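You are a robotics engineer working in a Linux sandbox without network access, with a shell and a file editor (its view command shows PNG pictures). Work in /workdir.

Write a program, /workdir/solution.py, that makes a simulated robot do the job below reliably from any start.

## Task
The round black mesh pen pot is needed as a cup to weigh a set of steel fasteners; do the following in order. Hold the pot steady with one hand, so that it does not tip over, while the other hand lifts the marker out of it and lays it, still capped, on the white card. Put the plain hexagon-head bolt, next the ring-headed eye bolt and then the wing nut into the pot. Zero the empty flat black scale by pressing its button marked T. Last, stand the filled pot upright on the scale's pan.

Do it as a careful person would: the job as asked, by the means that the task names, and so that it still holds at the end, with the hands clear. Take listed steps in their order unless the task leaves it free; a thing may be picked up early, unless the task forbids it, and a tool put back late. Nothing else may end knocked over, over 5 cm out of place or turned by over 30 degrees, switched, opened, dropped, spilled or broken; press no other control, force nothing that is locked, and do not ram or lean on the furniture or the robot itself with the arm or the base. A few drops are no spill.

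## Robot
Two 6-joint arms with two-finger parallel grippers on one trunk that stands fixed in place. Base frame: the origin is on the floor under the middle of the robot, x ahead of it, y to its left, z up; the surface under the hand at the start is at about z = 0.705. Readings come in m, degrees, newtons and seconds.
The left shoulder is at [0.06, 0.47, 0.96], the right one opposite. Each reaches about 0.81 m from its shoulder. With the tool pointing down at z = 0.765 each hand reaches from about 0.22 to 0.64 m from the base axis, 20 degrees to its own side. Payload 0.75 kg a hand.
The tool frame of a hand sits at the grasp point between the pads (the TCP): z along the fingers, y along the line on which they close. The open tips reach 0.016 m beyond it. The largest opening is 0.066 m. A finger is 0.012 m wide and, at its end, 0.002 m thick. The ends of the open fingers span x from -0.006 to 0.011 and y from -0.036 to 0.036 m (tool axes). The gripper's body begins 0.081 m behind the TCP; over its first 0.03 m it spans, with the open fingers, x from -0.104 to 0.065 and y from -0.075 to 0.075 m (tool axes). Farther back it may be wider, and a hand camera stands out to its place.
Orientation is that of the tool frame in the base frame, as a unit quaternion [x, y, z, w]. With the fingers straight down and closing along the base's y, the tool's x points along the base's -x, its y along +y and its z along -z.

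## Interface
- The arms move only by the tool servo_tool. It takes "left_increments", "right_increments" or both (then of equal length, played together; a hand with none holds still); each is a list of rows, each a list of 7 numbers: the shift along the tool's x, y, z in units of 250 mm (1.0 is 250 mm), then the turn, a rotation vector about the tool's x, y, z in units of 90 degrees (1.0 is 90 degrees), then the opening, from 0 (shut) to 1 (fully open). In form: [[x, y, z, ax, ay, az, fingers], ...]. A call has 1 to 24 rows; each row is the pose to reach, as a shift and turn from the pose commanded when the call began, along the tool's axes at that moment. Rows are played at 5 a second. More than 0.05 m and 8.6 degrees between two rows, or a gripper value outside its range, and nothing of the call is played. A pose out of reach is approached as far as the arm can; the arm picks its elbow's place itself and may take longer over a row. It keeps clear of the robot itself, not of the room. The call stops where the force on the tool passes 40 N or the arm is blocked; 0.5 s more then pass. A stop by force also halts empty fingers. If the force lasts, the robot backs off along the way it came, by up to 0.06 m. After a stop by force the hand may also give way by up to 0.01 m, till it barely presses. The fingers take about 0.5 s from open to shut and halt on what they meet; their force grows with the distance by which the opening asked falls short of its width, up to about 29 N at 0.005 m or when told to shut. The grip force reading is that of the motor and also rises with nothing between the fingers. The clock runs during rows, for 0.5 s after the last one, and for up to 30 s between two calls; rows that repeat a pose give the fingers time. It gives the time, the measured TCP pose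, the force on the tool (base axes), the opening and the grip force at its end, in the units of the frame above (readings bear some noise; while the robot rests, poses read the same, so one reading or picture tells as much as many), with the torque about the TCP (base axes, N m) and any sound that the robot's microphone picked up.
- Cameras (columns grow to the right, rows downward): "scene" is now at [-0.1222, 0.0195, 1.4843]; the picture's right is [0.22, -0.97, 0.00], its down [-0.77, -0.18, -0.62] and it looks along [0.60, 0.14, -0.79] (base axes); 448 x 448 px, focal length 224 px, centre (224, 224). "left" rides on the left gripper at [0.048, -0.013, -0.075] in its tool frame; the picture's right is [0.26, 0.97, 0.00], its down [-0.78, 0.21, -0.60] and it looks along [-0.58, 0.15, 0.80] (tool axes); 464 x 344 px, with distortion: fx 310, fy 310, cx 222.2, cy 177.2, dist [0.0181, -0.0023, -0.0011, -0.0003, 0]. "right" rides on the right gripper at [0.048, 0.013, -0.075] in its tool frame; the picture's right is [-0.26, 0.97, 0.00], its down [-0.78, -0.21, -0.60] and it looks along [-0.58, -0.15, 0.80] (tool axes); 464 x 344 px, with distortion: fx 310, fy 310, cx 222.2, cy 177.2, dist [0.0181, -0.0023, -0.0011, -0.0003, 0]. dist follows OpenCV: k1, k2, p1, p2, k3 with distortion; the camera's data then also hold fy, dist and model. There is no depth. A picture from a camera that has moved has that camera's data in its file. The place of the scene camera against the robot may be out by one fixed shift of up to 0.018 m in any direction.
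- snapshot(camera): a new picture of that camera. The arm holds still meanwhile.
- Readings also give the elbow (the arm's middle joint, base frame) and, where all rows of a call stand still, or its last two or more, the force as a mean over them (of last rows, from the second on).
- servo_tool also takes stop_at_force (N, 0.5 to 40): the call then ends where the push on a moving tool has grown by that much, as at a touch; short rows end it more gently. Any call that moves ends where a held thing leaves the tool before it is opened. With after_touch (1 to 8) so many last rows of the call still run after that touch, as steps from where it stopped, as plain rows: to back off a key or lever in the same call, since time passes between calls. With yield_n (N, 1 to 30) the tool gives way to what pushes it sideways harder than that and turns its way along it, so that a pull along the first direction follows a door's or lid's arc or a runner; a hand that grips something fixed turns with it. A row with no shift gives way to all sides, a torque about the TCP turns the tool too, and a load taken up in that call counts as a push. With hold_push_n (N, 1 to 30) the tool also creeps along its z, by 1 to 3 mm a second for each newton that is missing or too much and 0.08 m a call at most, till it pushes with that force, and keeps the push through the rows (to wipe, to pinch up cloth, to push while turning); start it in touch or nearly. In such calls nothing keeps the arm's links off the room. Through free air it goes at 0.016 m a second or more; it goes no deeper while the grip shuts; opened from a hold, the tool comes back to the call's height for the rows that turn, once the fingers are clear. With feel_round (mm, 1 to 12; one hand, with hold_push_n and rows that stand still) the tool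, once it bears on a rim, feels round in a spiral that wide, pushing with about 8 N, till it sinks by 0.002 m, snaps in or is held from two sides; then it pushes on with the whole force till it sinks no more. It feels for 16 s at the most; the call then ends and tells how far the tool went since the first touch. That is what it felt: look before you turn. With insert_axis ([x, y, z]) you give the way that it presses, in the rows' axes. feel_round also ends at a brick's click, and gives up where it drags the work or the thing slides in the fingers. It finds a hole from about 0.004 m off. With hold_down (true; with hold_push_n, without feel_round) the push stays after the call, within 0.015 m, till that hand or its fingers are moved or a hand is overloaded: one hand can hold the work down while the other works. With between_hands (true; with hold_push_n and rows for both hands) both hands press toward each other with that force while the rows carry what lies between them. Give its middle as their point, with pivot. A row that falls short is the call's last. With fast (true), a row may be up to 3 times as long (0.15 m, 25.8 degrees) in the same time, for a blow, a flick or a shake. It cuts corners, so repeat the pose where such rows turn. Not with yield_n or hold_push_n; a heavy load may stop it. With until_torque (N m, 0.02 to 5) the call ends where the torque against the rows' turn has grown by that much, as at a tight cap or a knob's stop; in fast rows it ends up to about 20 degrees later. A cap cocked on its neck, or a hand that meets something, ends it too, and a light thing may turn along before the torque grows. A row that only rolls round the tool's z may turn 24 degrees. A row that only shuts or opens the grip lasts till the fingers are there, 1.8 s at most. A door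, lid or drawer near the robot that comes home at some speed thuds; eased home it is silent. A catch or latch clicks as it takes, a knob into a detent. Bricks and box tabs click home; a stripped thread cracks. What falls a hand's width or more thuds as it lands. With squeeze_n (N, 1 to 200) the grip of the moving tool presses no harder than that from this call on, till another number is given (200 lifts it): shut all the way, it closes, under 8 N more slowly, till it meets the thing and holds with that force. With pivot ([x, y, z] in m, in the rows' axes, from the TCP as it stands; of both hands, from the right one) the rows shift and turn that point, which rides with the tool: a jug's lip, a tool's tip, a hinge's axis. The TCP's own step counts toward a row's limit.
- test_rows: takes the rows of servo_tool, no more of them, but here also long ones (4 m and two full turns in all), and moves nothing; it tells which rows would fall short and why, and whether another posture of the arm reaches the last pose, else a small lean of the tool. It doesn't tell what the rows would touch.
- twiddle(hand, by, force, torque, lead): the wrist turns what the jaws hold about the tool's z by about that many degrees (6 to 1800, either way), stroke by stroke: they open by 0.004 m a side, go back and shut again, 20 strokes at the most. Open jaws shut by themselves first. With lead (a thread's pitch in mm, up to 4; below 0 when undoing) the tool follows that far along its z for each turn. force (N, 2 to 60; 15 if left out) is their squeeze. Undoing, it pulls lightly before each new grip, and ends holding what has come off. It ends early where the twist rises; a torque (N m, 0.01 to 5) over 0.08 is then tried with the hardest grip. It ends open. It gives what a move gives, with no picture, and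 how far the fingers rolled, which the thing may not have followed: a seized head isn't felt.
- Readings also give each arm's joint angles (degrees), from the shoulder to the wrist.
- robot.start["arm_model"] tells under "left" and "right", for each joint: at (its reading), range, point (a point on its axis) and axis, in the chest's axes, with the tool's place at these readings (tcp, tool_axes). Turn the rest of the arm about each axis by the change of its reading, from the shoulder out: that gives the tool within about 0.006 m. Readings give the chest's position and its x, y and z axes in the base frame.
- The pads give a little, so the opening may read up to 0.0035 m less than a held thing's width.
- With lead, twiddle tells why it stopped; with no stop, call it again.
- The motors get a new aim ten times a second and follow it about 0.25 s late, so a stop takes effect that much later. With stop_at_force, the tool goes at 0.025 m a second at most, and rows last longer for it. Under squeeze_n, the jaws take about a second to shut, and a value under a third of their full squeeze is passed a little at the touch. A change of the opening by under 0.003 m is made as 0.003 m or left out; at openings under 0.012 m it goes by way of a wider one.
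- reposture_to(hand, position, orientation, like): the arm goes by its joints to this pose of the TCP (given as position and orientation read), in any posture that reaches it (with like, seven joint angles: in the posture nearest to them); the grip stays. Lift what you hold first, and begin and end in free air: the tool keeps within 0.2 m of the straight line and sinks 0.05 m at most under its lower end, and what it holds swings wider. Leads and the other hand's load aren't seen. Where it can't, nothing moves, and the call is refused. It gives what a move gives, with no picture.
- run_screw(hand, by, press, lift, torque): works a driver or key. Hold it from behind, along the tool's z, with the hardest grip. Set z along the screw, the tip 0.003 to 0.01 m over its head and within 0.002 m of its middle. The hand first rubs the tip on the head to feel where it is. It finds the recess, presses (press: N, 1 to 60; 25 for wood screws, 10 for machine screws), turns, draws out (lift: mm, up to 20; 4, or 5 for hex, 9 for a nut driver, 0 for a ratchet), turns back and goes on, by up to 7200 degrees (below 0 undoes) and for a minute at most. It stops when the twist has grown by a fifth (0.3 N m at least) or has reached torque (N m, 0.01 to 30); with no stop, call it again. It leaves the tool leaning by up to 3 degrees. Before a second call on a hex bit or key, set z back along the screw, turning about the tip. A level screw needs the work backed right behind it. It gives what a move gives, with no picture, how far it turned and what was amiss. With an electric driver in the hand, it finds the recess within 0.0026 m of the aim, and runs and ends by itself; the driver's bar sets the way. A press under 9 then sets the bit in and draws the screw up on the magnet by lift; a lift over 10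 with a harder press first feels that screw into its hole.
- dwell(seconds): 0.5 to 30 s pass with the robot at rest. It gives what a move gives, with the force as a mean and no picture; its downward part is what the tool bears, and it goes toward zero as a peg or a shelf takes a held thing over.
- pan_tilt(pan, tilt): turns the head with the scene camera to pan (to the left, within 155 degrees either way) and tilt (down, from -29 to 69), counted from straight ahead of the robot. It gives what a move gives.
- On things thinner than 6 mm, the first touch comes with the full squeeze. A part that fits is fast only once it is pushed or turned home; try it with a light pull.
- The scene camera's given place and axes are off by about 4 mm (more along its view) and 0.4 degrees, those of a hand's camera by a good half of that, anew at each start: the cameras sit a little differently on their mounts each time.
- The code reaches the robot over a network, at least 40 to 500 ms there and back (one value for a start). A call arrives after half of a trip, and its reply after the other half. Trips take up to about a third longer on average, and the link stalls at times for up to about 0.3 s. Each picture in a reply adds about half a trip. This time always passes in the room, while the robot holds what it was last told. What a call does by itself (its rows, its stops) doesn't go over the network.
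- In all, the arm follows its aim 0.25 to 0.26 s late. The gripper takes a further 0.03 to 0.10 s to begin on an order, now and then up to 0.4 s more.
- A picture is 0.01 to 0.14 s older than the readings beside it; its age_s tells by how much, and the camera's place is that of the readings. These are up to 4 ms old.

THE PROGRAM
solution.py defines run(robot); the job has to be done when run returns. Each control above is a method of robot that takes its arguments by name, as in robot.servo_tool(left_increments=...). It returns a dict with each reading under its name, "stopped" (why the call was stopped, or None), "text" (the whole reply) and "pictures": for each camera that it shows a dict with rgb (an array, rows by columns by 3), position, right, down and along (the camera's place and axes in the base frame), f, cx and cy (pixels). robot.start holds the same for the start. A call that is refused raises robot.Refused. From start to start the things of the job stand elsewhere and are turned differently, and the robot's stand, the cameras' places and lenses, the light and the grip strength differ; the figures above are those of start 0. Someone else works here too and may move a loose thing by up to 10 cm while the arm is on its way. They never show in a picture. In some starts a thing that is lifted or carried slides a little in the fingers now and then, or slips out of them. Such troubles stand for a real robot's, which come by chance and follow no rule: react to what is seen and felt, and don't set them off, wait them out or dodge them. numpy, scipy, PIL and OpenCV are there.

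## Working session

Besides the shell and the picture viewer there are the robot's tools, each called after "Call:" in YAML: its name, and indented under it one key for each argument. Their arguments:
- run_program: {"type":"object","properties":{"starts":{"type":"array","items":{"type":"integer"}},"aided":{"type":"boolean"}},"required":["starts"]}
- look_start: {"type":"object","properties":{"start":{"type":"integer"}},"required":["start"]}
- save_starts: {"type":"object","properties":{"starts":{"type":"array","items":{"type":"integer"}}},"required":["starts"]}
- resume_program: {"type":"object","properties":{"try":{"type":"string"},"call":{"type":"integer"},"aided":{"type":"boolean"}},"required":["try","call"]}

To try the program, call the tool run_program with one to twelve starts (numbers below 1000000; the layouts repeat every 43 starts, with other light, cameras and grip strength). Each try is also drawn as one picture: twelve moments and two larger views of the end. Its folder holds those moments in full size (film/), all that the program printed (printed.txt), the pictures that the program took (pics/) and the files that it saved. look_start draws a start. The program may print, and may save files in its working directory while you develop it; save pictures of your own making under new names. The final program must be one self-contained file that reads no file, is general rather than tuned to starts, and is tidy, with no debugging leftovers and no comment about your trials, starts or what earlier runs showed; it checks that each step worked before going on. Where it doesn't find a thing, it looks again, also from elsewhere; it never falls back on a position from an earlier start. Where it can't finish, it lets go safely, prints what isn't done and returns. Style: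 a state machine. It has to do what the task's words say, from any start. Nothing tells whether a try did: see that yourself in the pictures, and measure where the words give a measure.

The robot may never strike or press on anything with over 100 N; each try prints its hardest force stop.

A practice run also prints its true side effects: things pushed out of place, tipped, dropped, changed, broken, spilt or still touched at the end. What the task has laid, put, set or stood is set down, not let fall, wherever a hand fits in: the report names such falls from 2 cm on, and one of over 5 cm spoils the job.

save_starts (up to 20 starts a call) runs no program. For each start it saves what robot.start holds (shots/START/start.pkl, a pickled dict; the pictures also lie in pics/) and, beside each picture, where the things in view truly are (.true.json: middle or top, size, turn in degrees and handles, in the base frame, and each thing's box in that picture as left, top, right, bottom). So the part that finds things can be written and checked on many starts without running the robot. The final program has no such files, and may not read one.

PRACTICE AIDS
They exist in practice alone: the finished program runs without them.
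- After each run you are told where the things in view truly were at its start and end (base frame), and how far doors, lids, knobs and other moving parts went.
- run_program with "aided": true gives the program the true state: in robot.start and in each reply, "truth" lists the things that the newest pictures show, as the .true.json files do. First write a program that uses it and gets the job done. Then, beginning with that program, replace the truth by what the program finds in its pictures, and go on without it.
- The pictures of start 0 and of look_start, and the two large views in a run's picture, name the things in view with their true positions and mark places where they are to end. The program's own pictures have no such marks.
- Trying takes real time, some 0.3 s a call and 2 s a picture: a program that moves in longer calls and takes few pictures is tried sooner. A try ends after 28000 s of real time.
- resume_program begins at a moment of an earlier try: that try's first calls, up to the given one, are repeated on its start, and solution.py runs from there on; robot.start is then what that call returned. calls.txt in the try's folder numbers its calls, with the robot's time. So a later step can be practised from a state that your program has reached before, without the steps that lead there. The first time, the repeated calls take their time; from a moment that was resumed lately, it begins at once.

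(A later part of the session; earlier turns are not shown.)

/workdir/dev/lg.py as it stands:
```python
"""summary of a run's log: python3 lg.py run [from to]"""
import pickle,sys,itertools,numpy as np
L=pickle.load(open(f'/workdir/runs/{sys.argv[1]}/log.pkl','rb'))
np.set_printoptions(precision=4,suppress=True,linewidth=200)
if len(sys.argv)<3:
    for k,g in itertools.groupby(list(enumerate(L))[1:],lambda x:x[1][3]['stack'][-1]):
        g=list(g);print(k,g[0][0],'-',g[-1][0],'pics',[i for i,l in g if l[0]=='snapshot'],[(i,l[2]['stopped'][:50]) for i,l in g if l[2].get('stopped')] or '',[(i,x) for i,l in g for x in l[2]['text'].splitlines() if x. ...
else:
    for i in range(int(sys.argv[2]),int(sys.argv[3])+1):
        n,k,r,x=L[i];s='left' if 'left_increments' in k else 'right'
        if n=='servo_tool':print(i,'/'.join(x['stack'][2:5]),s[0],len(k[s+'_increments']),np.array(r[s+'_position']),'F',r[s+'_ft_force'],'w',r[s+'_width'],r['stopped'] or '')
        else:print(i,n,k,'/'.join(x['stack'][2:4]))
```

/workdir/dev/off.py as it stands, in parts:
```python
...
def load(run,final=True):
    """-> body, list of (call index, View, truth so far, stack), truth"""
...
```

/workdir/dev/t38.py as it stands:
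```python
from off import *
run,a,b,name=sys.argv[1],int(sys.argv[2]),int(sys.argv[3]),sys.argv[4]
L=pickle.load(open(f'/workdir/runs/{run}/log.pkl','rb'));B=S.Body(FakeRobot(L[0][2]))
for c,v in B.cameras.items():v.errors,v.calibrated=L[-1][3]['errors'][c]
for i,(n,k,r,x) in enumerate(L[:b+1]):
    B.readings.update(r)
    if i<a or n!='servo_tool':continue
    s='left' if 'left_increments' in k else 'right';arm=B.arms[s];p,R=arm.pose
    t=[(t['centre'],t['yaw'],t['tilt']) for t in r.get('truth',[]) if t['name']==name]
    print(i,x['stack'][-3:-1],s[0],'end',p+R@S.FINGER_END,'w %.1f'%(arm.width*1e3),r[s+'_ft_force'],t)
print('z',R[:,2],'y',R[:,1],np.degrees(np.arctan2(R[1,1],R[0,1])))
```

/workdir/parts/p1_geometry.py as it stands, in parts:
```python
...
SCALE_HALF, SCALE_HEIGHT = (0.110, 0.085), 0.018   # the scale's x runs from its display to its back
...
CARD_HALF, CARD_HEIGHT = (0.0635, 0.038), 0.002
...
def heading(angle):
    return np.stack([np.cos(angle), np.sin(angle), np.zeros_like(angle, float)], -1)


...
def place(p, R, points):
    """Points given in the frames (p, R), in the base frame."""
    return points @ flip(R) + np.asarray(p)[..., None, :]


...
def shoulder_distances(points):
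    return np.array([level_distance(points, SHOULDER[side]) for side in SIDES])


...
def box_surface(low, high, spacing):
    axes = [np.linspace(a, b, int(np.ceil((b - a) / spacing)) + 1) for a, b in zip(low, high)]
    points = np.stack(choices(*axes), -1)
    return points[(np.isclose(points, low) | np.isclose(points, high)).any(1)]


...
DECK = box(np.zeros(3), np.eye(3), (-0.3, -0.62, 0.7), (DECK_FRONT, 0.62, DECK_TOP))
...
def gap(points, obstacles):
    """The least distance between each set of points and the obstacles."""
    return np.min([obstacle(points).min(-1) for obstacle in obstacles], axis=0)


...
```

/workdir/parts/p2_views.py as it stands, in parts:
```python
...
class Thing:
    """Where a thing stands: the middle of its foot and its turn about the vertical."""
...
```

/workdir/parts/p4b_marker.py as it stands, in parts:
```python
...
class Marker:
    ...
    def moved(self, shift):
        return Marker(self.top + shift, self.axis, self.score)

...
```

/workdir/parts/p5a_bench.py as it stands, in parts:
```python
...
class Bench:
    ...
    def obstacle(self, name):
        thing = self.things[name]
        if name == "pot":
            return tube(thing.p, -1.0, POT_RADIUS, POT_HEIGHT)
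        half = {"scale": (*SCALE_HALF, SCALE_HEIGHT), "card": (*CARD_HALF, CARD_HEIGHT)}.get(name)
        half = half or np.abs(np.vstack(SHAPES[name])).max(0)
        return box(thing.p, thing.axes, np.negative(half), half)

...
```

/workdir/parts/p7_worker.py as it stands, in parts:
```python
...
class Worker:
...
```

```bash
cd /workdir/dev; cat force.py build.py; python3 lg.py 016_start94 124 146; python3 pics.py 016_start94 3 0.8 $(python3 lg.py 016_start94 120 150 | grep snapshot | cut -d' ' -f1)
```

```text
_lay=Job.lay_marker
def lay_off(self):
    if getattr(self,'laid',0):return _lay(self)
    self.laid=1;card=self.things['card'];pot=self.things['pot']
    spots=[p for p in self.bench.places_for_pot(12) if level_distance(p,pot.p)>0.12] or self.bench.places_for_pot(12)
    arm=self.holding('marker');self.confirm=lambda *a:np.zeros(3)
    try:
        for p in sorted(spots,key=lambda p:level_distance(p,card.p)):
            self.things['card']=Thing('card',p,card.yaw+1.0,level=TABLE-0.002)
            try:return _lay(self)
            except NoWay:pass
    finally:
        del self.confirm;self.things['card']=card;self.lost_at['marker']=card.p;print('laid off at',p[:2],card.p[:2])
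Job.lay_marker=lay_off
_ff=Job.find_fastener
def stop(self):self.steps=['x'];self.setbacks['x']=99;STEPS['x']='stopped';return State.DONE
Job.find_fastener=stop
import glob,sys
s='\n'.join(open(f).read() for f in sorted(glob.glob('/workdir/parts/p*.py')))
for extra in sys.argv[1:]: s+='\n\n'+open(f'/workdir/dev/{extra}.py').read()
open('/workdir/solution.py','w').write(s.rstrip('\n')+'\n')
compile(s,'solution','exec');print(len(s.splitlines()),'lines')
124 rise/insert_fastener r 10 [0.446  0.0515 0.8729] F [-1.4, -1.2, -7.7] w 0.0163 
125 rise/insert_fastener r 3 [0.4497 0.0542 0.8824] F [-0.6, 0.0, -8.0] w 0.0163 
126 route/park/go r 21 [ 0.3044 -0.4448  1.0492] F [12.1, 3.6, 3.8] w 0.0163 
127 route/go/look_at l 16 [0.4474 0.0604 0.9004] F [-12.0, 11.5, 1.4] w 0.0659 
128 snapshot {'camera': 'left'} locate/pot_has_gained
129 route/park/go l 16 [0.2947 0.4418 1.0494] F [11.6, -3.9, 3.5] w 0.0659 
130 route/go/look_at r 14 [ 0.364  -0.176   0.8114] F [-8.7, -6.5, 6.0] w 0.0655 
131 snapshot {'camera': 'right'} search/find_fastener
132 route/go/approach r 24 [ 0.3712 -0.1915  0.793 ] F [7.6, 4.0, -6.0] w 0.0255 
133 approach/pick/pick_fastener r 6 [ 0.3758 -0.1863  0.7577] F [1.3, 1.0, 6.3] w 0.0255 
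134 approach/pick/pick_fastener r 3 [ 0.3743 -0.1873  0.7547] F [-2.4, -3.3, 4.1] w 0.0255 
135 snapshot {'camera': 'right'} pick/pick_fastener
136 lower/pick/pick_fastener r 5 [ 0.3714 -0.1887  0.7295] F [0.5, 0.8, 5.7] w 0.0255 
137 lower/pick/pick_fastener r 3 [ 0.37   -0.191   0.7243] F [-6.6, -5.3, 6.4] w 0.0255 
138 lower/pick/pick_fastener r 3 [ 0.3722 -0.1878  0.7217] F [-5.5, -4.4, 6.4] w 0.0255 
139 lower/pick/pick_fastener r 3 [ 0.3731 -0.1874  0.7216] F [-2.8, -3.8, 14.7] w 0.0263 
140 pick/pick_fastener r 2 [ 0.3731 -0.1875  0.7216] F [-5.7, -9.2, 13.0] w 0.0259 
141 grip/pick/pick_fastener r 4 [ 0.3734 -0.1852  0.7211] F [-8.8, -7.8, 5.1] w 0.0 
142 grip/pick/pick_fastener r 4 [ 0.3763 -0.185   0.7218] F [-1.2, -3.6, 6.4] w 0.0255 
143 rise/recover/carefully r 9 [ 0.3721 -0.1909  0.7959] F [-0.4, 1.0, -9.5] w 0.0259 
144 route/go/look_at r 23 [ 0.3662 -0.1783  0.8125] F [-6.2, -2.3, 3.3] w 0.0659 
145 snapshot {'camera': 'right'} search/find_fastener
146 route/go/look_at r 7 [ 0.2944 -0.147   0.8147] F [2.9, 1.0, 5.2] w 0.0659 
```

View /workdir/dev/s.png

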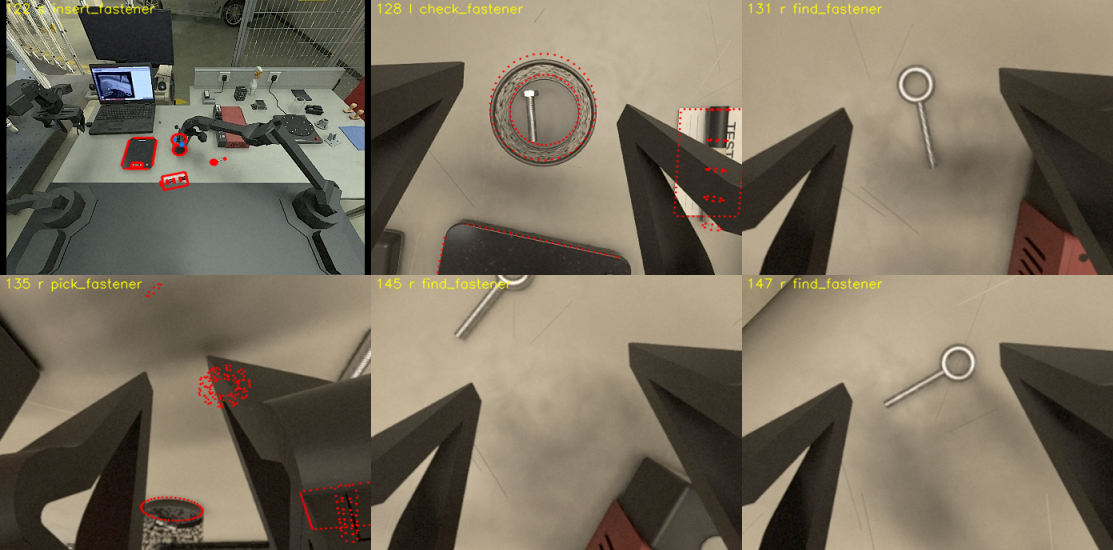

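```bash
cd /workdir/dev; cat > shift.py <<'E'
# dev hook: falsify the program's belief of where a thing is, once in each state
_rng=np.random.default_rng()
def _falsify(self,name,why):
    if why in self.__dict__.setdefault('done_',set()):return
    self.done_.add(why);t=self.things[name];others=[self.bench.obstacle(n) for n in self.things if n!=name]+[self.bench.clutter,DECK]
    half={'pot':(.04,.04),'card':CARD_HALF,'scale':SCALE_HALF}[name]
    for _ in range(200):
        d=_rng.uniform(.04,.09)*heading(_rng.uniform(0,7));new=Thing(name,t.p+d,t.yaw+_rng.uniform(-.3,.3))
        pts=place(new.p,new.axes,box_surface((-half[0],-half[1],.002),(half[0],half[1],.003),.015))
        if gap(pts,others)>.008 and pts[:,0].min()>.19 and shoulder_distances(new.p).max()<.72+.2*(name!='pot'):
            self.things[name]=new
            if name=='pot' and self.bench.marker:self.bench.marker=self.bench.marker.moved(d)
            print('false',why,np.round(d[:2],2));return
def _before(method,name):
    f=getattr(Job,method)
    def g(self):
        _falsify(self,name,method);return f(self)
    setattr(Job,method,g)
_before('hold_pot','pot');_before('lay_marker','card');_before('insert_fastener','pot')
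_loc=Worker.locate
def _locate(self,name,*a,**k):
    s=_loc(self,name,*a,**k);caller=sys._getframe(1).f_code.co_name
    if caller=='zero_scale':_falsify(self,'scale',caller);s.thing=self.things['scale']
    if caller=='weigh_pot' and name=='pot':_falsify(self,*(('pot','weigh pot') if 'weigh pot' not in self.done_ else ('scale','weigh scale')))
    return s
Worker.locate=_locate
E
cd ..; python3 dev/build.py shift harness
```

```text
2378 lines
```

Call:
run_program:
  starts: [106,109,112,115,116,118]
  aided: true

```text
start 106: the program ran to its end; ended at 699 s after 330 calls; force stops 0; side effects: none; picture: runs/017_start106/film.png
truly, at the start (base frame, m): pen pot middle [0.495, 0.071, 0.754], turned -45.0 degrees; marker middle [0.487, 0.063, 0.768], turned -135.0 degrees; test card middle [0.296, -0.064, 0.706], turned 74.0 degrees; bolt middle [0.485, -0.051, 0.714], turned -13.0 degrees; eye bolt middle [0.59, -0.144, 0.709], turned -92.0 degrees; wing nut middle [0.537, 0.21, 0.715], turned 168.0 degrees; parts scale pan top [0.324, 0.225, 0.723], turned -45.0 degrees; marker cap middle [0.473, 0.049, 0.816], turned -135.0 degrees; parts scale middle [0.311, 0.212, 0.714], turned -45.0 degrees
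truly, at the end (base frame, m): pen pot middle [0.328, 0.226, 0.772], turned -28.0 degrees; marker middle [0.306, -0.057, 0.716], turned -4.0 degrees; test card middle [0.296, -0.061, 0.706], turned 74.0 degrees; bolt middle [0.313, 0.225, 0.733], turned 99.0 degrees; eye bolt middle [0.329, 0.226, 0.754], turned 144.0 degrees; wing nut middle [0.335, 0.204, 0.74], turned 160.0 degrees; parts scale tare button middle [0.289, 0.112, 0.724], slid to -0.0 (shut 0.0, open 0.002); parts scale pan top [0.324, 0.225, 0.723], turned -45.0 degrees; laptop space key middle [0.355, 0.561, 0.738], slid to -0.0 (shut 0.0, open 0.002); laptop middle [0.386, 0.553, 0.725], turned -42.0 degrees; laptop lid middle [0.533, 0.671, 0.872], turned to 110.2 degrees (shut 0.0, open 110.0); parts scale middle [0.311, 0.212, 0.714], turned -45.0 degrees
truly, parts that move: laptop space key slides from 0 (shut) to 2 (open) mm: -0 at the start, -0 to -0 on the way, -0 at the end; laptop lid turns from 0 (shut) to 110 (open) degrees: 110.2 at the start, 110.2 to 110.2 on the way, 110.2 at the end; parts scale tare button slides from 0 (shut) to 2 (open) mm: -0 at the start, -0 to 2 on the way, -0 at the end; scanner power key slides from 0 (shut) to 2 (open) mm: -0 at the start, -0 to -0 on the way, -0 at the end; scanner scan key slides from 0 (shut) to 2 (open) mm: -0 at the start, -0 to -0 on the way, -0 at the end; battery latch turns from 0 (shut) to 90 (open) degrees: 0 at the start, 0 to 0 on the way, 0 at the end; laptop enter key slides from 0 (shut) to 2 (open) mm: -0 at the start, -0 to -0 on the way, -0 at the end; laptop power key slides from 0 (shut) to 2 (open) mm: -0 at the start, -0 to -0 on the way, -0 at the end
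false hold_pot [-0.04  0.03]
HOLD_POT: the pot is not seen in its place
false lay_marker [0.09 0.02]
LAY_MARKER: the card is not seen in its place
false insert_fastener [-0.04 -0.04]
INSERT_FASTENER: the pot is not seen in its place
false zero_scale [ 0.07 -0.06]
ZERO_SCALE: the scale is not seen in its place
false weigh pot [-0.06  0.  ]
WEIGH_POT: the pot is not seen in its place
false weigh scale [ 0.07 -0.04]
WEIGH_POT: the scale is not seen in its place
The job is done.
calls 331 pics 77 cpu 49 moves 0

start 109: the program ran to its end; ended at 705 s after 332 calls; force stops 0; side effects: none; picture: runs/017_start109/film.png
truly, at the start (base frame, m): pen pot middle [0.45, -0.05, 0.754], turned -90.0 degrees; marker middle [0.439, -0.05, 0.768], turned -180.0 degrees; test card middle [0.287, 0.013, 0.706], turned -156.0 degrees; bolt middle [0.299, -0.082, 0.714], turned -16.0 degrees; eye bolt middle [0.307, -0.282, 0.709], turned -32.0 degrees; wing nut middle [0.582, -0.082, 0.715], turned -125.0 degrees; parts scale tare button middle [0.334, 0.125, 0.724], slid to -0.0 (shut 0.0, open 0.002); parts scale pan top [0.438, 0.18, 0.723], turned -90.0 degrees; marker cap middle [0.419, -0.05, 0.816], turned -180.0 degrees; parts scale middle [0.42, 0.18, 0.714], turned -90.0 degrees; scanner power key middle [0.498, -0.311, 0.775], slid to -0.0 (shut 0.0, open 0.002); scanner scan key middle [0.538, -0.311, 0.775], slid to -0.0 (shut 0.0, open 0.002)
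truly, at the end (base frame, m): pen pot middle [0.437, 0.171, 0.772], turned -108.0 degrees; marker middle [0.284, 0.009, 0.716], turned -51.0 degrees; test card middle [0.287, 0.014, 0.706], turned -155.0 degrees; bolt middle [0.439, 0.174, 0.733], turned 52.0 degrees; eye bolt middle [0.436, 0.171, 0.753], turned -18.0 degrees; wing nut middle [0.448, 0.154, 0.737], turned -105.0 degrees; parts scale tare button middle [0.334, 0.125, 0.724], slid to -0.0 (shut 0.0, open 0.002); parts scale pan top [0.438, 0.18, 0.723], turned -90.0 degrees; lens shutter middle [0.607, -0.476, 0.742], slid to 0.0 (shut 0.0, open 0.034); parts scale middle [0.42, 0.18, 0.714], turned -90.0 degrees; red scanner panel middle [0.62, -0.351, 0.755], turned -90.0 degrees
truly, parts that move: parts scale tare button slides from 0 (shut) to 2 (open) mm: -0 at the start, -0 to 1.2 on the way, -0 at the end; scanner power key slides from 0 (shut) to 2 (open) mm: -0 at the start, -0 to -0 on the way, -0 at the end; scanner scan key slides from 0 (shut) to 2 (open) mm: -0 at the start, -0 to -0 on the way, -0 at the end; laptop space key slides from 0 (shut) to 2 (open) mm: -0 at the start, -0 to -0 on the way, -0 at the end; laptop lid turns from 0 (shut) to 110 (open) degrees: 110.2 at the start, 110.2 to 110.2 on the way, 110.2 at the end; laptop enter key slides from 0 (shut) to 2 (open) mm: -0 at the start, -0 to -0 on the way, -0 at the end; laptop power key slides from 0 (shut) to 2 (open) mm: -0 at the start, -0 to -0 on the way, -0 at the end; battery latch turns from 0 (shut) to 90 (open) degrees: 0 at the start, 0 to 0 on the way, 0 at the end
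false hold_pot [-0.04 -0.03]
HOLD_POT: the pot is not seen in its place
TAKE_MARKER: the left hand has no way to take the marker beside the other hand
false lay_marker [0.07 0.01]
LAY_MARKER: the card is not seen in its place
false insert_fastener [0.08 0.03]
INSERT_FASTENER: the pot is not seen in its place
false zero_scale [-0.03  0.04]
ZERO_SCALE: the scale is not seen in its place
false weigh pot [ 0.06 -0.03]
WEIGH_POT: the pot is not seen in its place
false weigh scale [-0.08  0.03]
WEIGH_POT: the scale is not seen in its place
The job is done.
calls 333 pics 77 cpu 59 moves 0

start 112: the program ran to its end; ended at 774 s after 352 calls; force stops 0; side effects: none; picture: runs/017_start112/film.png
truly, at the start (base frame, m): pen pot middle [0.495, 0.071, 0.754], turned -45.0 degrees; test card middle [0.309, -0.074, 0.706], turned -102.0 degrees; bolt middle [0.412, -0.135, 0.714], turned -155.0 degrees; eye bolt middle [0.548, -0.125, 0.709], turned 76.0 degrees; wing nut middle [0.513, 0.23, 0.715], turned 112.0 degrees; parts scale pan top [0.324, 0.225, 0.723], turned -45.0 degrees; parts scale middle [0.311, 0.212, 0.714], turned -45.0 degrees; laptop enter key middle [0.483, 0.496, 0.738], slid to -0.0 (shut 0.0, open 0.002); scanner power key middle [0.713, -0.08, 0.775], slid to -0.0 (shut 0.0, open 0.002); laptop middle [0.386, 0.553, 0.725], turned -42.0 degrees
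truly, at the end (base frame, m): pen pot middle [0.321, 0.226, 0.772], turned -39.0 degrees; marker middle [0.301, -0.067, 0.716], turned -174.0 degrees; test card middle [0.312, -0.073, 0.706], turned -102.0 degrees; bolt middle [0.323, 0.233, 0.736], turned 15.0 degrees; eye bolt middle [0.318, 0.226, 0.754], turned 64.0 degrees; wing nut middle [0.307, 0.201, 0.746], turned 149.0 degrees; parts scale tare button middle [0.289, 0.112, 0.724], slid to -0.0 (shut 0.0, open 0.002); parts scale pan top [0.324, 0.225, 0.723], turned -45.0 degrees; laptop space key middle [0.355, 0.561, 0.738], slid to -0.0 (shut 0.0, open 0.002); laptop middle [0.386, 0.553, 0.725], turned -42.0 degrees; laptop lid middle [0.533, 0.671, 0.872], turned to 110.2 degrees (shut 0.0, open 110.0); parts scale middle [0.311, 0.212, 0.714], turned -45.0 degrees
truly, parts that move: laptop enter key slides from 0 (shut) to 2 (open) mm: -0 at the start, -0 to -0 on the way, -0 at the end; scanner power key slides from 0 (shut) to 2 (open) mm: -0 at the start, -0 to -0 on the way, -0 at the end; laptop space key slides from 0 (shut) to 2 (open) mm: -0 at the start, -0 to -0 on the way, -0 at the end; laptop lid turns from 0 (shut) to 110 (open) degrees: 110.2 at the start, 110.2 to 110.2 on the way, 110.2 at the end; parts scale tare button slides from 0 (shut) to 2 (open) mm: -0 at the start, -0 to 1.8 on the way, -0 at the end; scanner scan key slides from 0 (shut) to 2 (open) mm: -0 at the start, -0 to -0 on the way, -0 at the end; battery latch turns from 0 (shut) to 90 (open) degrees: 0 at the start, 0 to 0 on the way, 0 at the end; laptop power key slides from 0 (shut) to 2 (open) mm: -0 at the start, -0 to -0 on the way, -0 at the end
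false hold_pot [-0.02 -0.04]
HOLD_POT: the pot is not seen in its place
false lay_marker [ 0.01 -0.07]
LAY_MARKER: the card is not seen in its place
false insert_fastener [-0.01 -0.05]
INSERT_FASTENER: the pot is not seen in its place
INSERT_FASTENER: the pot is not seen in its place
false zero_scale [ 0.06 -0.03]
ZERO_SCALE: the scale is not seen in its place
false weigh pot [-0.02 -0.05]
WEIGH_POT: the pot is not seen in its place
false weigh scale [ 0.03 -0.08]
WEIGH_POT: the scale is not seen in its place
The job is done.
calls 353 pics 78 cpu 55 moves 0

start 115: the program ran to its end; ended at 806 s after 341 calls; force stops 0; side effects: none; picture: runs/017_start115/film.png
truly, at the start (base frame, m): pen pot middle [0.5, 0.05, 0.754], turned -90.0 degrees; test card middle [0.299, -0.013, 0.706], turned -35.0 degrees; bolt middle [0.409, -0.201, 0.714], turned 1.0 degrees; eye bolt middle [0.433, -0.116, 0.709], turned -139.0 degrees; wing nut middle [0.674, 0.158, 0.715], turned 167.0 degrees; parts scale tare button middle [0.384, 0.225, 0.724], slid to -0.0 (shut 0.0, open 0.002); parts scale pan top [0.488, 0.28, 0.723], turned -90.0 degrees; marker cap middle [0.469, 0.05, 0.816], turned -180.0 degrees; scanner power key middle [0.548, -0.211, 0.775], slid to -0.0 (shut 0.0, open 0.002); parts scale middle [0.47, 0.28, 0.714], turned -90.0 degrees; scanner scan key middle [0.588, -0.211, 0.775], slid to -0.0 (shut 0.0, open 0.002)
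truly, at the end (base frame, m): pen pot middle [0.486, 0.276, 0.772], turned -84.0 degrees; marker middle [0.293, -0.009, 0.716], turned 56.0 degrees; test card middle [0.299, -0.01, 0.706], turned -35.0 degrees; bolt middle [0.489, 0.271, 0.736], turned 31.0 degrees; eye bolt middle [0.485, 0.275, 0.753], turned -19.0 degrees; wing nut middle [0.489, 0.253, 0.734], turned 8.0 degrees; parts scale tare button middle [0.384, 0.225, 0.724], slid to -0.0 (shut 0.0, open 0.002); parts scale pan top [0.488, 0.28, 0.723], turned -90.0 degrees; parts scale middle [0.47, 0.28, 0.714], turned -90.0 degrees; scanner power key middle [0.548, -0.211, 0.775], slid to -0.0 (shut 0.0, open 0.002)
truly, parts that move: parts scale tare button slides from 0 (shut) to 2 (open) mm: -0 at the start, -0 to 2 on the way, -0 at the end; scanner power key slides from 0 (shut) to 2 (open) mm: -0 at the start, -0 to -0 on the way, -0 at the end; scanner scan key slides from 0 (shut) to 2 (open) mm: -0 at the start, -0 to -0 on the way, -0 at the end; laptop space key slides from 0 (shut) to 2 (open) mm: -0 at the start, -0 to -0 on the way, -0 at the end; laptop lid turns from 0 (shut) to 110 (open) degrees: 110.2 at the start, 110.2 to 110.2 on the way, 110.2 at the end; battery latch turns from 0 (shut) to 90 (open) degrees: 0 at the start, 0 to 0 on the way, 0 at the end; laptop power key slides from 0 (shut) to 2 (open) mm: -0 at the start, -0 to -0 on the way, -0 at the end
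false hold_pot [ 0.05 -0.07]
HOLD_POT: the pot is not seen in its place
false lay_marker [ 0.02 -0.07]
LAY_MARKER: the card is not seen in its place
false insert_fastener [-0.   -0.04]
INSERT_FASTENER: the pot is not seen in its place
false zero_scale [-0.01 -0.06]
ZERO_SCALE: the scale is not seen in its place
false weigh pot [-0.05  0.02]
WEIGH_POT: the pot is not seen in its place
false weigh scale [-0.02  0.07]
WEIGH_POT: the scale is not seen in its place
The job is done.
calls 342 pics 74 cpu 51 moves 0

start 116: the program ran to its end; ended at 754 s after 357 calls; force stops 0; side effects: test card was pushed out of place; picture: runs/017_start116/film.png
truly, at the start (base frame, m): pen pot middle [0.45, -0.05, 0.754], turned -90.0 degrees; marker middle [0.439, -0.05, 0.768], turned -180.0 degrees; test card middle [0.348, -0.009, 0.706], turned -95.0 degrees; eye bolt middle [0.384, -0.284, 0.709], turned -59.0 degrees; wing nut middle [0.471, 0.042, 0.715], turned -32.0 degrees; parts scale tare button middle [0.334, 0.125, 0.724], slid to -0.0 (shut 0.0, open 0.002); parts scale pan top [0.438, 0.18, 0.723], turned -90.0 degrees; marker cap middle [0.419, -0.05, 0.816], turned -180.0 degrees; parts scale middle [0.42, 0.18, 0.714], turned -90.0 degrees; scanner power key middle [0.498, -0.311, 0.775], slid to -0.0 (shut 0.0, open 0.002); scanner scan key middle [0.538, -0.311, 0.775], slid to -0.0 (shut 0.0, open 0.002)
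truly, at the end (base frame, m): pen pot middle [0.44, 0.179, 0.772], turned -102.0 degrees; marker middle [0.351, -0.017, 0.714], turned -7.0 degrees; test card middle [0.286, 0.007, 0.706], turned -118.0 degrees; bolt middle [0.444, 0.175, 0.734], turned -81.0 degrees; eye bolt middle [0.441, 0.178, 0.753], turned 21.0 degrees; wing nut middle [0.42, 0.168, 0.744], turned 83.0 degrees; parts scale tare button middle [0.334, 0.125, 0.724], slid to -0.0 (shut 0.0, open 0.002); parts scale pan top [0.438, 0.18, 0.723], turned -90.0 degrees; lens shutter middle [0.607, -0.476, 0.742], slid to 0.0 (shut 0.0, open 0.034); parts scale middle [0.42, 0.18, 0.714], turned -90.0 degrees; red scanner panel middle [0.62, -0.351, 0.755], turned -90.0 degrees
truly, parts that move: parts scale tare button slides from 0 (shut) to 2 (open) mm: -0 at the start, -0 to 1.7 on the way, -0 at the end; scanner power key slides from 0 (shut) to 2 (open) mm: -0 at the start, -0 to -0 on the way, -0 at the end; scanner scan key slides from 0 (shut) to 2 (open) mm: -0 at the start, -0 to -0 on the way, -0 at the end; laptop space key slides from 0 (shut) to 2 (open) mm: -0 at the start, -0 to -0 on the way, -0 at the end; laptop enter key slides from 0 (shut) to 2 (open) mm: -0 at the start, -0 to -0 on the way, -0 at the end; laptop power key slides from 0 (shut) to 2 (open) mm: -0 at the start, -0 to -0 on the way, -0 at the end; battery latch turns from 0 (shut) to 90 (open) degrees: 0 at the start, 0 to 0 on the way, 0 at the end; laptop lid turns from 0 (shut) to 110 (open) degrees: 110.2 at the start, 110.2 to 110.2 on the way, 110.2 at the end
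false hold_pot [0.08 0.03]
HOLD_POT: the pot is not seen in its place
false lay_marker [ 0.02 -0.07]
LAY_MARKER: the card is not seen in its place
false insert_fastener [ 0.03 -0.03]
INSERT_FASTENER: the pot is not seen in its place
INSERT_FASTENER: the pot is not seen in its place
false zero_scale [-0.02  0.06]
ZERO_SCALE: the scale is not seen in its place
false weigh pot [ 0.06 -0.03]
WEIGH_POT: the pot is not seen in its place
false weigh scale [-0.06 -0.01]
WEIGH_POT: the scale is not seen in its place
WEIGH_POT: the left arm has stopped: stopped in row 7 (left hand): the held thing left the tool; the commanded pose is now the measured one
The job is done.
calls 358 pics 82 cpu 63 moves 0

start 118: the program ran to its end; ended at 968 s after 395 calls; force stops 0; side effects: none; picture: runs/017_start118/film.png
truly, at the start (base frame, m): pen pot middle [0.495, 0.071, 0.754], turned -45.0 degrees; marker middle [0.487, 0.063, 0.768], turned -135.0 degrees; test card middle [0.32, -0.107, 0.706], turned 128.0 degrees; bolt middle [0.552, -0.139, 0.714], turned 150.0 degrees; eye bolt middle [0.461, -0.059, 0.709], turned 19.0 degrees; wing nut middle [0.479, 0.25, 0.715], turned -166.0 degrees; parts scale pan top [0.324, 0.225, 0.723], turned -45.0 degrees; marker cap middle [0.473, 0.049, 0.816], turned -135.0 degrees; parts scale middle [0.311, 0.212, 0.714], turned -45.0 degrees; scanner power key middle [0.713, -0.08, 0.775], slid to -0.0 (shut 0.0, open 0.002); laptop enter key middle [0.483, 0.496, 0.738], slid to -0.0 (shut 0.0, open 0.002)
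truly, at the end (base frame, m): pen pot middle [0.325, 0.226, 0.772], turned -22.0 degrees; marker middle [0.324, -0.102, 0.716], turned -143.0 degrees; test card middle [0.319, -0.109, 0.706], turned 129.0 degrees; bolt middle [0.333, 0.23, 0.734], turned 69.0 degrees; eye bolt middle [0.325, 0.228, 0.753], turned 4.0 degrees; wing nut middle [0.296, 0.219, 0.741], turned 98.0 degrees; parts scale tare button middle [0.289, 0.112, 0.724], slid to -0.0 (shut 0.0, open 0.002); parts scale pan top [0.324, 0.225, 0.723], turned -45.0 degrees; laptop space key middle [0.355, 0.561, 0.738], slid to -0.0 (shut 0.0, open 0.002); laptop middle [0.386, 0.553, 0.725], turned -42.0 degrees; laptop enter key middle [0.483, 0.496, 0.738], slid to -0.0 (shut 0.0, open 0.002); laptop lid middle [0.533, 0.671, 0.872], turned to 110.2 degrees (shut 0.0, open 110.0); parts scale middle [0.311, 0.212, 0.714], turned -45.0 degrees
truly, parts that move: scanner power key slides from 0 (shut) to 2 (open) mm: -0 at the start, -0 to -0 on the way, -0 at the end; laptop enter key slides from 0 (shut) to 2 (open) mm: -0 at the start, -0 to -0 on the way, -0 at the end; laptop space key slides from 0 (shut) to 2 (open) mm: -0 at the start, -0 to -0 on the way, -0 at the end; laptop lid turns from 0 (shut) to 110 (open) degrees: 110.2 at the start, 110.2 to 110.2 on the way, 110.2 at the end; parts scale tare button slides from 0 (shut) to 2 (open) mm: -0 at the start, -0 to 1.8 on the way, -0 at the end; scanner scan key slides from 0 (shut) to 2 (open) mm: -0 at the start, -0 to -0 on the way, -0 at the end; battery latch turns from 0 (shut) to 90 (open) degrees: 0 at the start, 0 to 0 on the way, 0 at the end; laptop escape key slides from 0 (shut) to 2 (open) mm: -0 at the start, -0 to -0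 on the way, -0 at the end
false hold_pot [-0.04 -0.04]
HOLD_POT: the pot is not seen in its place
false lay_marker [-0.05  0.05]
CHECK_MARKER: the marker is not seen on the card
false insert_fastener [-0.08  0.02]
INSERT_FASTENER: the pot is not seen in its place
PICK_FASTENER: the wing nut is not seen in its place
false zero_scale [ 0.07 -0.04]
ZERO_SCALE: the scale is not seen in its place
false weigh pot [-0.04 -0.04]
WEIGH_POT: the pot is not seen in its place
false weigh scale [ 0.07 -0.02]
WEIGH_POT: the scale is not seen in its place
The job is done.
calls 396 pics 94 cpu 64 moves 0
```

```bash
cd /workdir/dev; python3 lg.py 017_start116 | tail -14 | cut -c1-220; cat > t40.py <<'E'
from off import *
L=pickle.load(open(f'/workdir/runs/{sys.argv[1]}/log.pkl','rb'));T={}
for i,(n,k,r,x) in enumerate(L):
    for t in r.get('truth',[]):
        nm=t['name']
        if nm in sys.argv[2:]:
            if nm in T and (np.abs(np.subtract(t['centre'],T[nm]['centre'])).max()>.004 or abs(t['tilt']-T[nm]['tilt'])>3):print(i,'/'.join(x['stack'][2:]),nm,t['centre'],t['yaw'],t['tilt'])
            elif nm in T:continue
            T[nm]=t
E
python3 t40.py 017_start116 "test card" marker "pen pot"; python3 lg.py 017_start109 | grep zero
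```

```text
carefully 234 - 234 pics []  
zero_scale 235 - 248 pics [236, 237, 239, 242]  [(246, 'heard: click')]
weigh_pot 249 - 256 pics [251, 255, 256]  
carefully 257 - 257 pics []  
check_pot 258 - 261 pics [259, 261]  
weigh_pot 262 - 279 pics [264, 268, 278, 279]  
carefully 280 - 292 pics []  
check_pot 293 - 298 pics [294, 296, 298]  
weigh_pot 299 - 315 pics [301, 308] [(315, 'stopped in row 7 (left hand): the held thing left ')] 
carefully 316 - 318 pics []  
check_pot 319 - 322 pics [320, 322]  
weigh_pot 323 - 353 pics [325, 331, 342]  
check_pot 354 - 355 pics [355]  
leave 356 - 357 pics []  
62 grip/pinch/hold_pot/g pen pot [0.454, -0.049, 0.754] -89.0 1
62 grip/pinch/hold_pot/g marker [0.443, -0.048, 0.769] -178.0 23
76 take_marker marker [0.418, -0.047, 0.89] 170.0 24
77 route/go/approach/lay_marker/g marker [0.333, -0.015, 0.828] -14.0 79
78 route/go/approach/lay_marker/g marker [0.365, -0.082, 0.802] 20.0 89
79 approach/lay_marker/g marker [0.366, -0.085, 0.762] 20.0 89
83 rise/recover/carefully marker [0.366, -0.088, 0.791] 20.0 89
85 route/go/look_at/locate/_locate/known/lay_marker/g marker [0.371, -0.009, 0.875] 125.0 34
86 route/go/look_at/locate/_locate/known/lay_marker/g marker [0.36, -0.002, 0.799] 137.0 31
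89 route/go/look_at/locate/_locate/known/lay_marker/g marker [0.352, 0.005, 0.828] 130.0 64
91 route/park/locate/_locate/known/lay_marker/g marker [0.36, 0.436, 1.014] 61.0 63
93 route/go/look_at/locate/_locate/known/lay_marker/g marker [0.404, 0.092, 0.827] 136.0 40
95 route/go/approach/lay_marker/g marker [0.428, -0.013, 1.039] 45.0 91
96 route/go/approach/lay_marker/g marker [0.348, -0.017, 0.809] -6.0 89
97 approach/lay_marker/g marker [0.343, -0.013, 0.756] -7.0 88
98 approach/lay_marker/g marker [0.347, -0.015, 0.76] -7.0 88
100 lower/set_down/lay_marker/g marker [0.346, -0.017, 0.732] -7.0 89
102 lower/set_down/lay_marker/g marker [0.349, -0.014, 0.726] -7.0 88
104 lower/set_down/lay_marker/g marker [0.349, -0.014, 0.721] -7.0 88
106 lower/set_down/lay_marker/g marker [0.347, -0.014, 0.717] -6.0 89
111 release/set_down/lay_marker/g marker [0.353, -0.015, 0.716] -6.0 90
157 release/insert_fastener/g pen pot [0.453, -0.055, 0.754] -91.0 0
273 carry_pot/weigh_pot pen pot [0.449, -0.054, 0.78] -97.0 2
274 carry_pot/weigh_pot pen pot [0.452, -0.058, 0.798] -97.0 2
275 carry_pot/weigh_pot pen pot [0.379, 0.158, 0.815] -98.0 5
276 carry_pot/weigh_pot pen pot [0.377, 0.163, 0.809] -97.0 4
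281 put_back/recover/carefully pen pot [0.453, -0.054, 0.792] -98.0 3
282 put_back/recover/carefully pen pot [0.455, -0.059, 0.799] -98.0 4
283 lower/set_down/put_back/recover/carefully pen pot [0.456, -0.061, 0.774] -98.0 4
284 lower/set_down/put_back/recover/carefully pen pot [0.454, -0.06, 0.769] -98.0 4
285 lower/set_down/put_back/recover/carefully pen pot [0.455, -0.06, 0.765] -98.0 4
286 lower/set_down/put_back/recover/carefully pen pot [0.455, -0.059, 0.761] -98.0 4
287 lower/set_down/put_back/recover/carefully pen pot [0.454, -0.059, 0.756] -98.0 4
290 release/set_down/put_back/recover/carefully pen pot [0.456, -0.059, 0.754] -99.0 0
313 carry_pot/weigh_pot pen pot [0.451, -0.058, 0.774] -100.0 9
314 carry_pot/weigh_pot pen pot [0.454, -0.063, 0.791] -100.0 10
315 carry_pot/weigh_pot pen pot [0.417, -0.031, 0.754] -104.0 0
315 carry_pot/weigh_pot test card [0.286, 0.007, 0.706] -118.0 0
337 carry_pot/weigh_pot pen pot [0.417, -0.026, 0.784] -101.0 2
338 carry_pot/weigh_pot pen pot [0.419, -0.03, 0.796] -101.0 1
339 carry_pot/weigh_pot pen pot [0.44, 0.178, 0.806] -102.0 1
341 carry_pot/weigh_pot pen pot [0.437, 0.181, 0.798] -102.0 1
343 lower/set_down/carry_pot/weigh_pot pen pot [0.438, 0.182, 0.785] -102.0 2
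345 lower/set_down/carry_pot/weigh_pot pen pot [0.439, 0.181, 0.78] -102.0 1
347 lower/set_down/carry_pot/weigh_pot pen pot [0.436, 0.182, 0.773] -102.0 1
349 lower/set_down/carry_pot/weigh_pot pen pot [0.44, 0.178, 0.772] -102.0 0
zero_scale 214 - 220 pics [216, 219, 220]  
zero_scale 222 - 237 pics [223, 224, 226, 229]  [(235, 'heard: click')]
```

View /workdir/runs/017_start116/film.png

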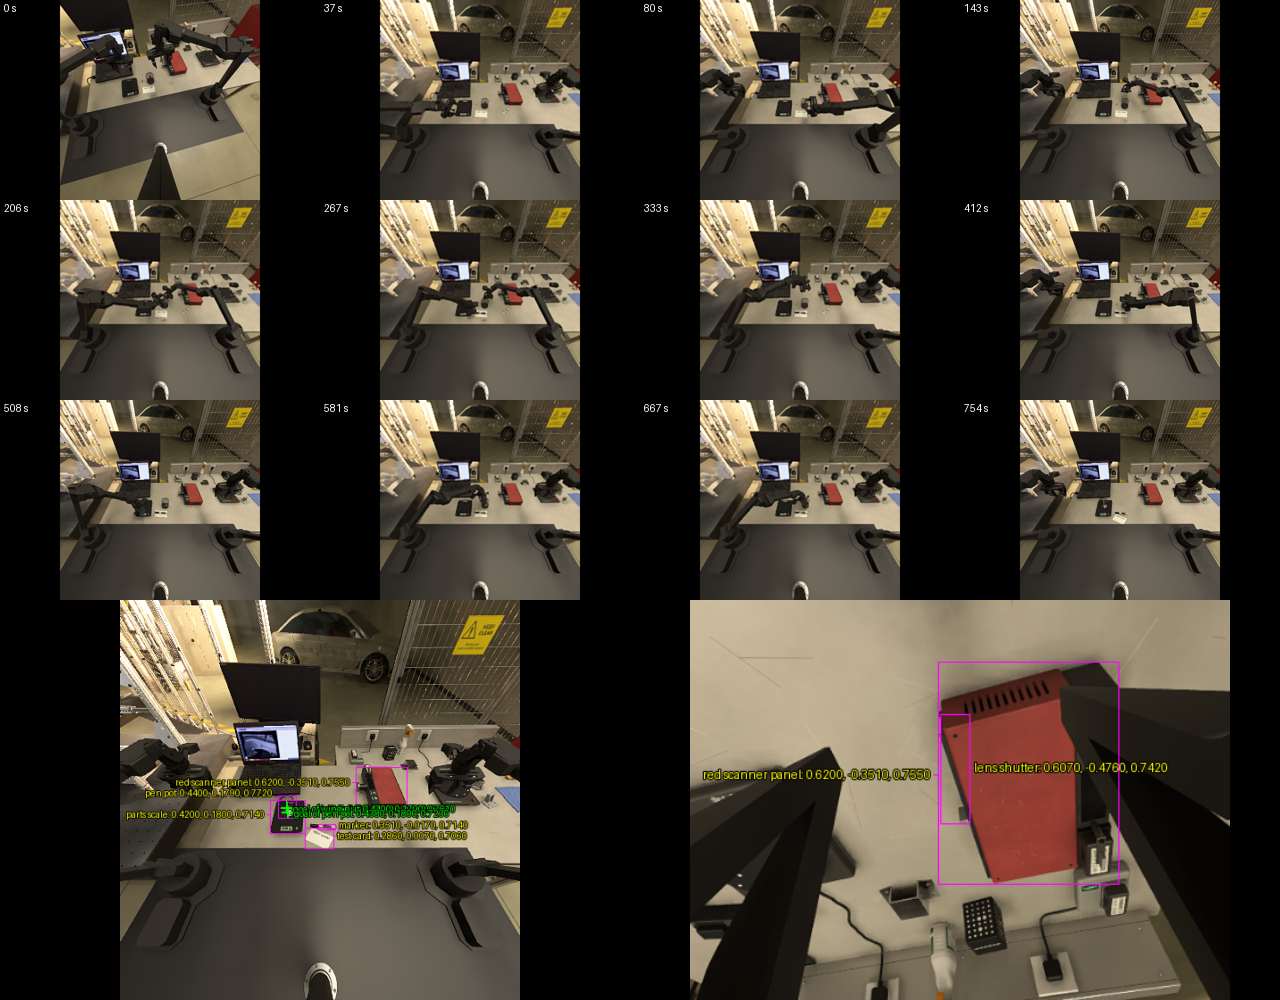

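```bash
cd /workdir/dev; python3 t38.py 017_start109 228 237 "parts scale"; python3 - <<'E'
from off import *
L=pickle.load(open('/workdir/runs/017_start109/log.pkl','rb'))
print(L[230][3]['things']['scale'])
for i in range(230,238):print(i,[{k:v for k,v in t.items() if k in('centre','q','slid','position','at','joint')or 'joint' in k} for t in L[i][2].get('truth',[]) if 'tare' in t['name']])
print([t for l in L for t in l[2].get('truth',[]) if 'tare' in t['name']][0])
L=pickle.load(open('/workdir/runs/017_start116/log.pkl','rb'))
for i in list(range(270,276))+list(range(310,317))+list(range(335,340)):print(i,L[i][2].get('left_width'),L[i][2].get('left_gripper_force'),end='; ')
E
python3 lg.py 017_start118 | head -9| cut -c1-200; python3 pics.py 017_start109 3 0.8 229 $(python3 lg.py 017_start109 238 332 | grep snapshot | grep check_pot | cut -d' ' -f1 | sed -n '1p;$p')
```

```text
228 ['slide', 'approach'] l end [0.338 0.123 0.768] w 0.0 [3.2, -3.7, 5.2] [([0.42, 0.18, 0.714], -90.0, 0)]
230 ['slide', 'lower'] l end [0.336 0.124 0.731] w 0.0 [-2.6, 4.4, 5.5] [([0.42, 0.18, 0.714], -90.0, 0)]
231 ['slide', 'lower'] l end [0.338 0.124 0.732] w 0.0 [10.7, -12.6, -7.7] [([0.42, 0.18, 0.714], -90.0, 0)]
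232 ['slide', 'lower'] l end [0.339 0.123 0.73 ] w 0.0 [0.9, 0.2, 5.4] [([0.42, 0.18, 0.714], -90.0, 0)]
233 ['slide', 'lower'] l end [0.337 0.124 0.727] w 0.0 [-0.8, -0.1, 5.7] [([0.42, 0.18, 0.714], -90.0, 0)]
234 ['slide', 'lower'] l end [0.338 0.122 0.726] w 0.0 [2.8, -5.0, 5.7] [([0.42, 0.18, 0.714], -90.0, 0)]
235 ['slide', 'lower'] l end [0.338 0.123 0.724] w 0.0 [1.9, -4.5, 5.9] [([0.42, 0.18, 0.714], -90.0, 0)]
236 ['play', 'push_down'] l end [0.338 0.123 0.723] w 0.0 [0.7, -5.0, 5.8] [([0.42, 0.18, 0.714], -90.0, 0)]
237 ['slide', 'rise'] l end [0.337 0.126 0.802] w 0.0 [-1.5, 2.8, -9.5] [([0.42, 0.18, 0.714], -90.0, 0)]
z [ 0.012  0.019 -1.   ] y [0.866 0.5   0.02 ] 30.02535035214721
(array([0.425, 0.177, 0.705]), -0.00909938369852353, np.float64(0.5286301374435425))
230 [{'centre': [0.334, 0.125, 0.724]}]
231 [{'centre': [0.334, 0.125, 0.724]}]
232 [{'centre': [0.334, 0.125, 0.724]}]
233 [{'centre': [0.334, 0.125, 0.724]}]
234 [{'centre': [0.334, 0.125, 0.724]}]
235 [{'centre': [0.334, 0.125, 0.723]}]
236 [{'centre': [0.334, 0.125, 0.723]}]
237 [{'centre': [0.334, 0.125, 0.724]}]
{'name': 'parts scale tare button', 'centre': [0.334, 0.125, 0.724], 'handles': [[0.334, 0.125, 0.726]], 'moves': 'slides', 'axis': [0.0, 0.0, -1.0], 'now': -0.0, 'shut_open': [0.0, 0.002]}
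270 0.0279 0.0; 271 0.0048 8.1; 272 0.0044 23.3; 273 0.0041 22.8; 274 0.0041 22.4; 275 0.0041 23.1; 310 0.0279 0.0; 311 0.0068 6.6; 312 0.0068 6.3; 313 0.0068 5.9; 314 0.0068 5.8; 315 0.0 16.3; 316 0.0 15.7; 335 0.0041 7.4; 336 0.0037 22.9; 337 0.0037 23.2; 338 0.0037 22.3; 339 0.0037 22.8; survey 1 - 44 pics [4, 6, 9, 12, 15, 19, 21, 24, 28, 31, 33, 36, 39, 42, 44]  
g 45 - 50 pics [49, 50]  
carefully 51 - 52 pics []  
find_marker 53 - 56 pics [54, 56]  
g 57 - 69 pics [59]  
take_marker 70 - 84 pics [71, 74, 77]  
g 85 - 101 pics [88, 89]  
check_marker 102 - 103 pics [103]  
carefully 104 - 104 pics []  
```

View /workdir/dev/s.png

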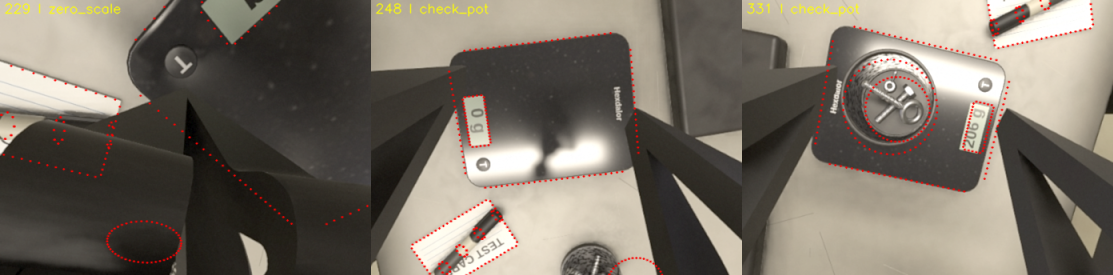

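```bash
cd /workdir/dev; cat > t41.py <<'E'
from off import *
F={}
for d in sorted(glob.glob('/workdir/runs/01[1-9]_*')):
    L=pickle.load(open(d+'/log.pkl','rb'))
    for i,(n,k,r,x) in enumerate(L):
        if n!='servo_tool':continue
        s='left' if 'left_increments' in k else 'right'
        if 'grip' in x['stack'] and k.get('squeeze_n')==200 and r[s+'_width']>.001:
            F.setdefault(x['stack'][-1],[]).append(r[s+'_gripper_force'])
            if r[s+'_gripper_force']<15:print('weak',d[-12:],i,x['stack'][-1],[(l[2].get(s+'_width'),l[2].get(s+'_gripper_force')) for l in L[i-1:i+4]])
        if r['stopped'] and 'held' in r['stopped']:print('slip',d[-12:],i,x['stack'][-2:],x['arms'][s][0],[(l[2].get(s+'_width'),l[2].get(s+'_gripper_force')) for l in L[i-3:i+1]],[h for h in r['text'].splitlines() if h.startswith('heard')])
for k,v in F.items():print(k,len(v),np.percentile(v,[0,5,25,50,100]))
L=pickle.load(open('/workdir/runs/017_start116/log.pkl','rb'))
for i in (271,272,311,312,313):print(i,{k:(v if 'incr' not in k else np.round(v,3).tolist()[-1:]+[len(v)]) for k,v in L[i][1].items()},L[i][2]['clock'],L[i][2]['left_ft_force'])
E
python3 t41.py
```

```text
weak /011_start28 131 move_pot [(0.0058, 4.5), (0.0058, 4.4), (0.0058, 4.7), (0.0058, 4.2), (0.0058, 4.7)]
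weak /012_start48 158 pick_fastener [(0.0144, 0.1), (0.007, 7.4), (0.007, 7.4), (0.007, 7.3), (0.007, 7.5)]
slip /012_start55 112 ['pick', 'pick_fastener'] bolt [(0.0283, 0.7), (0.0283, 1.4), (0.0085, 24.7), (0.0, 17.4)] []
weak /012_start55 160 pick_fastener [(0.0145, 0.1), (0.0069, 10.4), (0.0069, 11.1), (0.0069, 10.9), (0.0069, 10.9)]
weak /012_start58 276 weigh_pot [(0.004, 12.8), (0.004, 12.6), (0.004, 13.2), (0.004, 13.3), (0.0039, 12.7)]
weak /012_start70 142 move_pot [(0.0033, 9.0), (0.0033, 8.9), (0.0033, 8.8), (0.0033, 9.2), (0.0033, 9.2)]
weak /013_start15 228 weigh_pot [(0.0047, 3.7), (0.0047, 3.8), (0.005, 4.7), (0.005, 5.1), (0.005, 4.0)]
slip /013_start21 189 ['pick', 'pick_fastener'] wing nut [(0.0188, 0.0), (0.0188, 0.1), (0.0119, 23.8), (0.0, 19.3)] []
weak s/013_start5 143 pick_fastener [(0.0152, 0.1), (0.007, 6.7), (0.007, 6.1), (0.007, 6.9), (0.007, 6.5)]
weak s/013_start5 224 weigh_pot [(0.0056, 3.7), (0.0056, 3.0), (0.0061, 4.2), (0.0061, 4.0), (0.0059, 4.8)]
weak /013_start52 219 weigh_pot [(0.0057, 4.8), (0.0057, 4.5), (0.0057, 4.9), (0.0057, 5.0), (0.0057, 4.9)]
weak s/013_start6 214 weigh_pot [(0.007, 5.8), (0.007, 5.9), (0.0064, 4.8), (0.0064, 5.0), (0.0064, 4.5)]
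slip 016_start105 104 ['pick', 'pick_fastener'] bolt [(0.0281, 0.1), (0.0281, 0.5), (0.0085, 33.1), (0.0, 23.9)] []
slip /016_start33 199 ['approach', 'insert_fastener'] wing nut [(0.0118, 33.1), (0.0118, 33.3), (0.0118, 33.3), (0.0, 24.9)] []
weak /016_start41 259 weigh_pot [(0.0033, 12.8), (0.0033, 12.1), (0.0032, 12.5), (0.0033, 12.0), (0.0033, 12.4)]
slip /016_start90 114 ['pick', 'pick_fastener'] bolt [(0.0283, 1.2), (0.0285, 0.9), (0.0086, 24.0), (0.0, 16.4)] []
weak 017_start112 330 weigh_pot [(0.0024, 12.0), (0.0024, 11.5), (0.0024, 11.8), (0.0024, 11.8), (0.0024, 11.9)]
weak 017_start115 319 weigh_pot [(0.0048, 3.7), (0.0046, 4.0), (0.0051, 4.4), (0.0051, 4.9), (0.0053, 5.4)]
weak 017_start116 312 weigh_pot [(0.0068, 6.6), (0.0068, 6.3), (0.0068, 5.9), (0.0068, 5.8), (0.0, 16.3)]
slip 017_start116 315 ['carry_pot', 'weigh_pot'] pot [(0.0068, 6.3), (0.0068, 5.9), (0.0068, 5.8), (0.0, 16.3)] []
take_marker 54 [19.5   21.09  24.425 28.5   33.5  ]
pick_fastener 142 [ 6.7   21.205 24.4   29.25  33.6  ]
move_pot 6 [ 4.4    5.525 12.65  25.95  33.8  ]
weigh_pot 51 [ 3.    4.25 23.1  26.8  33.5 ]
pick_marker 3 [23.1  23.25 23.85 24.6  33.6 ]
271 {'left_increments': [[0.0, 0.0, 0.0, -0.0, 0.0, -0.0, 0.0], 4], 'squeeze_n': 6} 587.1 [-9.8, 11.5, 2.5]
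272 {'left_increments': [[0.0, 0.0, 0.0, 0.0, 0.0, -0.0, 0.0], 4], 'squeeze_n': 200} 588.4 [-14.4, 17.9, 3.1]
311 {'left_increments': [[-0.0, 0.0, 0.0, -0.0, -0.0, 0.0, 0.0], 4], 'squeeze_n': 6} 665.2 [-7.0, 8.5, 3.3]
312 {'left_increments': [[-0.0, -0.0, -0.0, -0.0, -0.0, 0.0, 0.0], 4], 'squeeze_n': 200} 666.5 [-6.6, 7.4, 3.3]
313 {'left_increments': [[0.118, 0.008, -0.217, 0.003, 0.015, 0.004, 0.0], 10]} 669.1 [-1.0, 0.8, -10.2]
```

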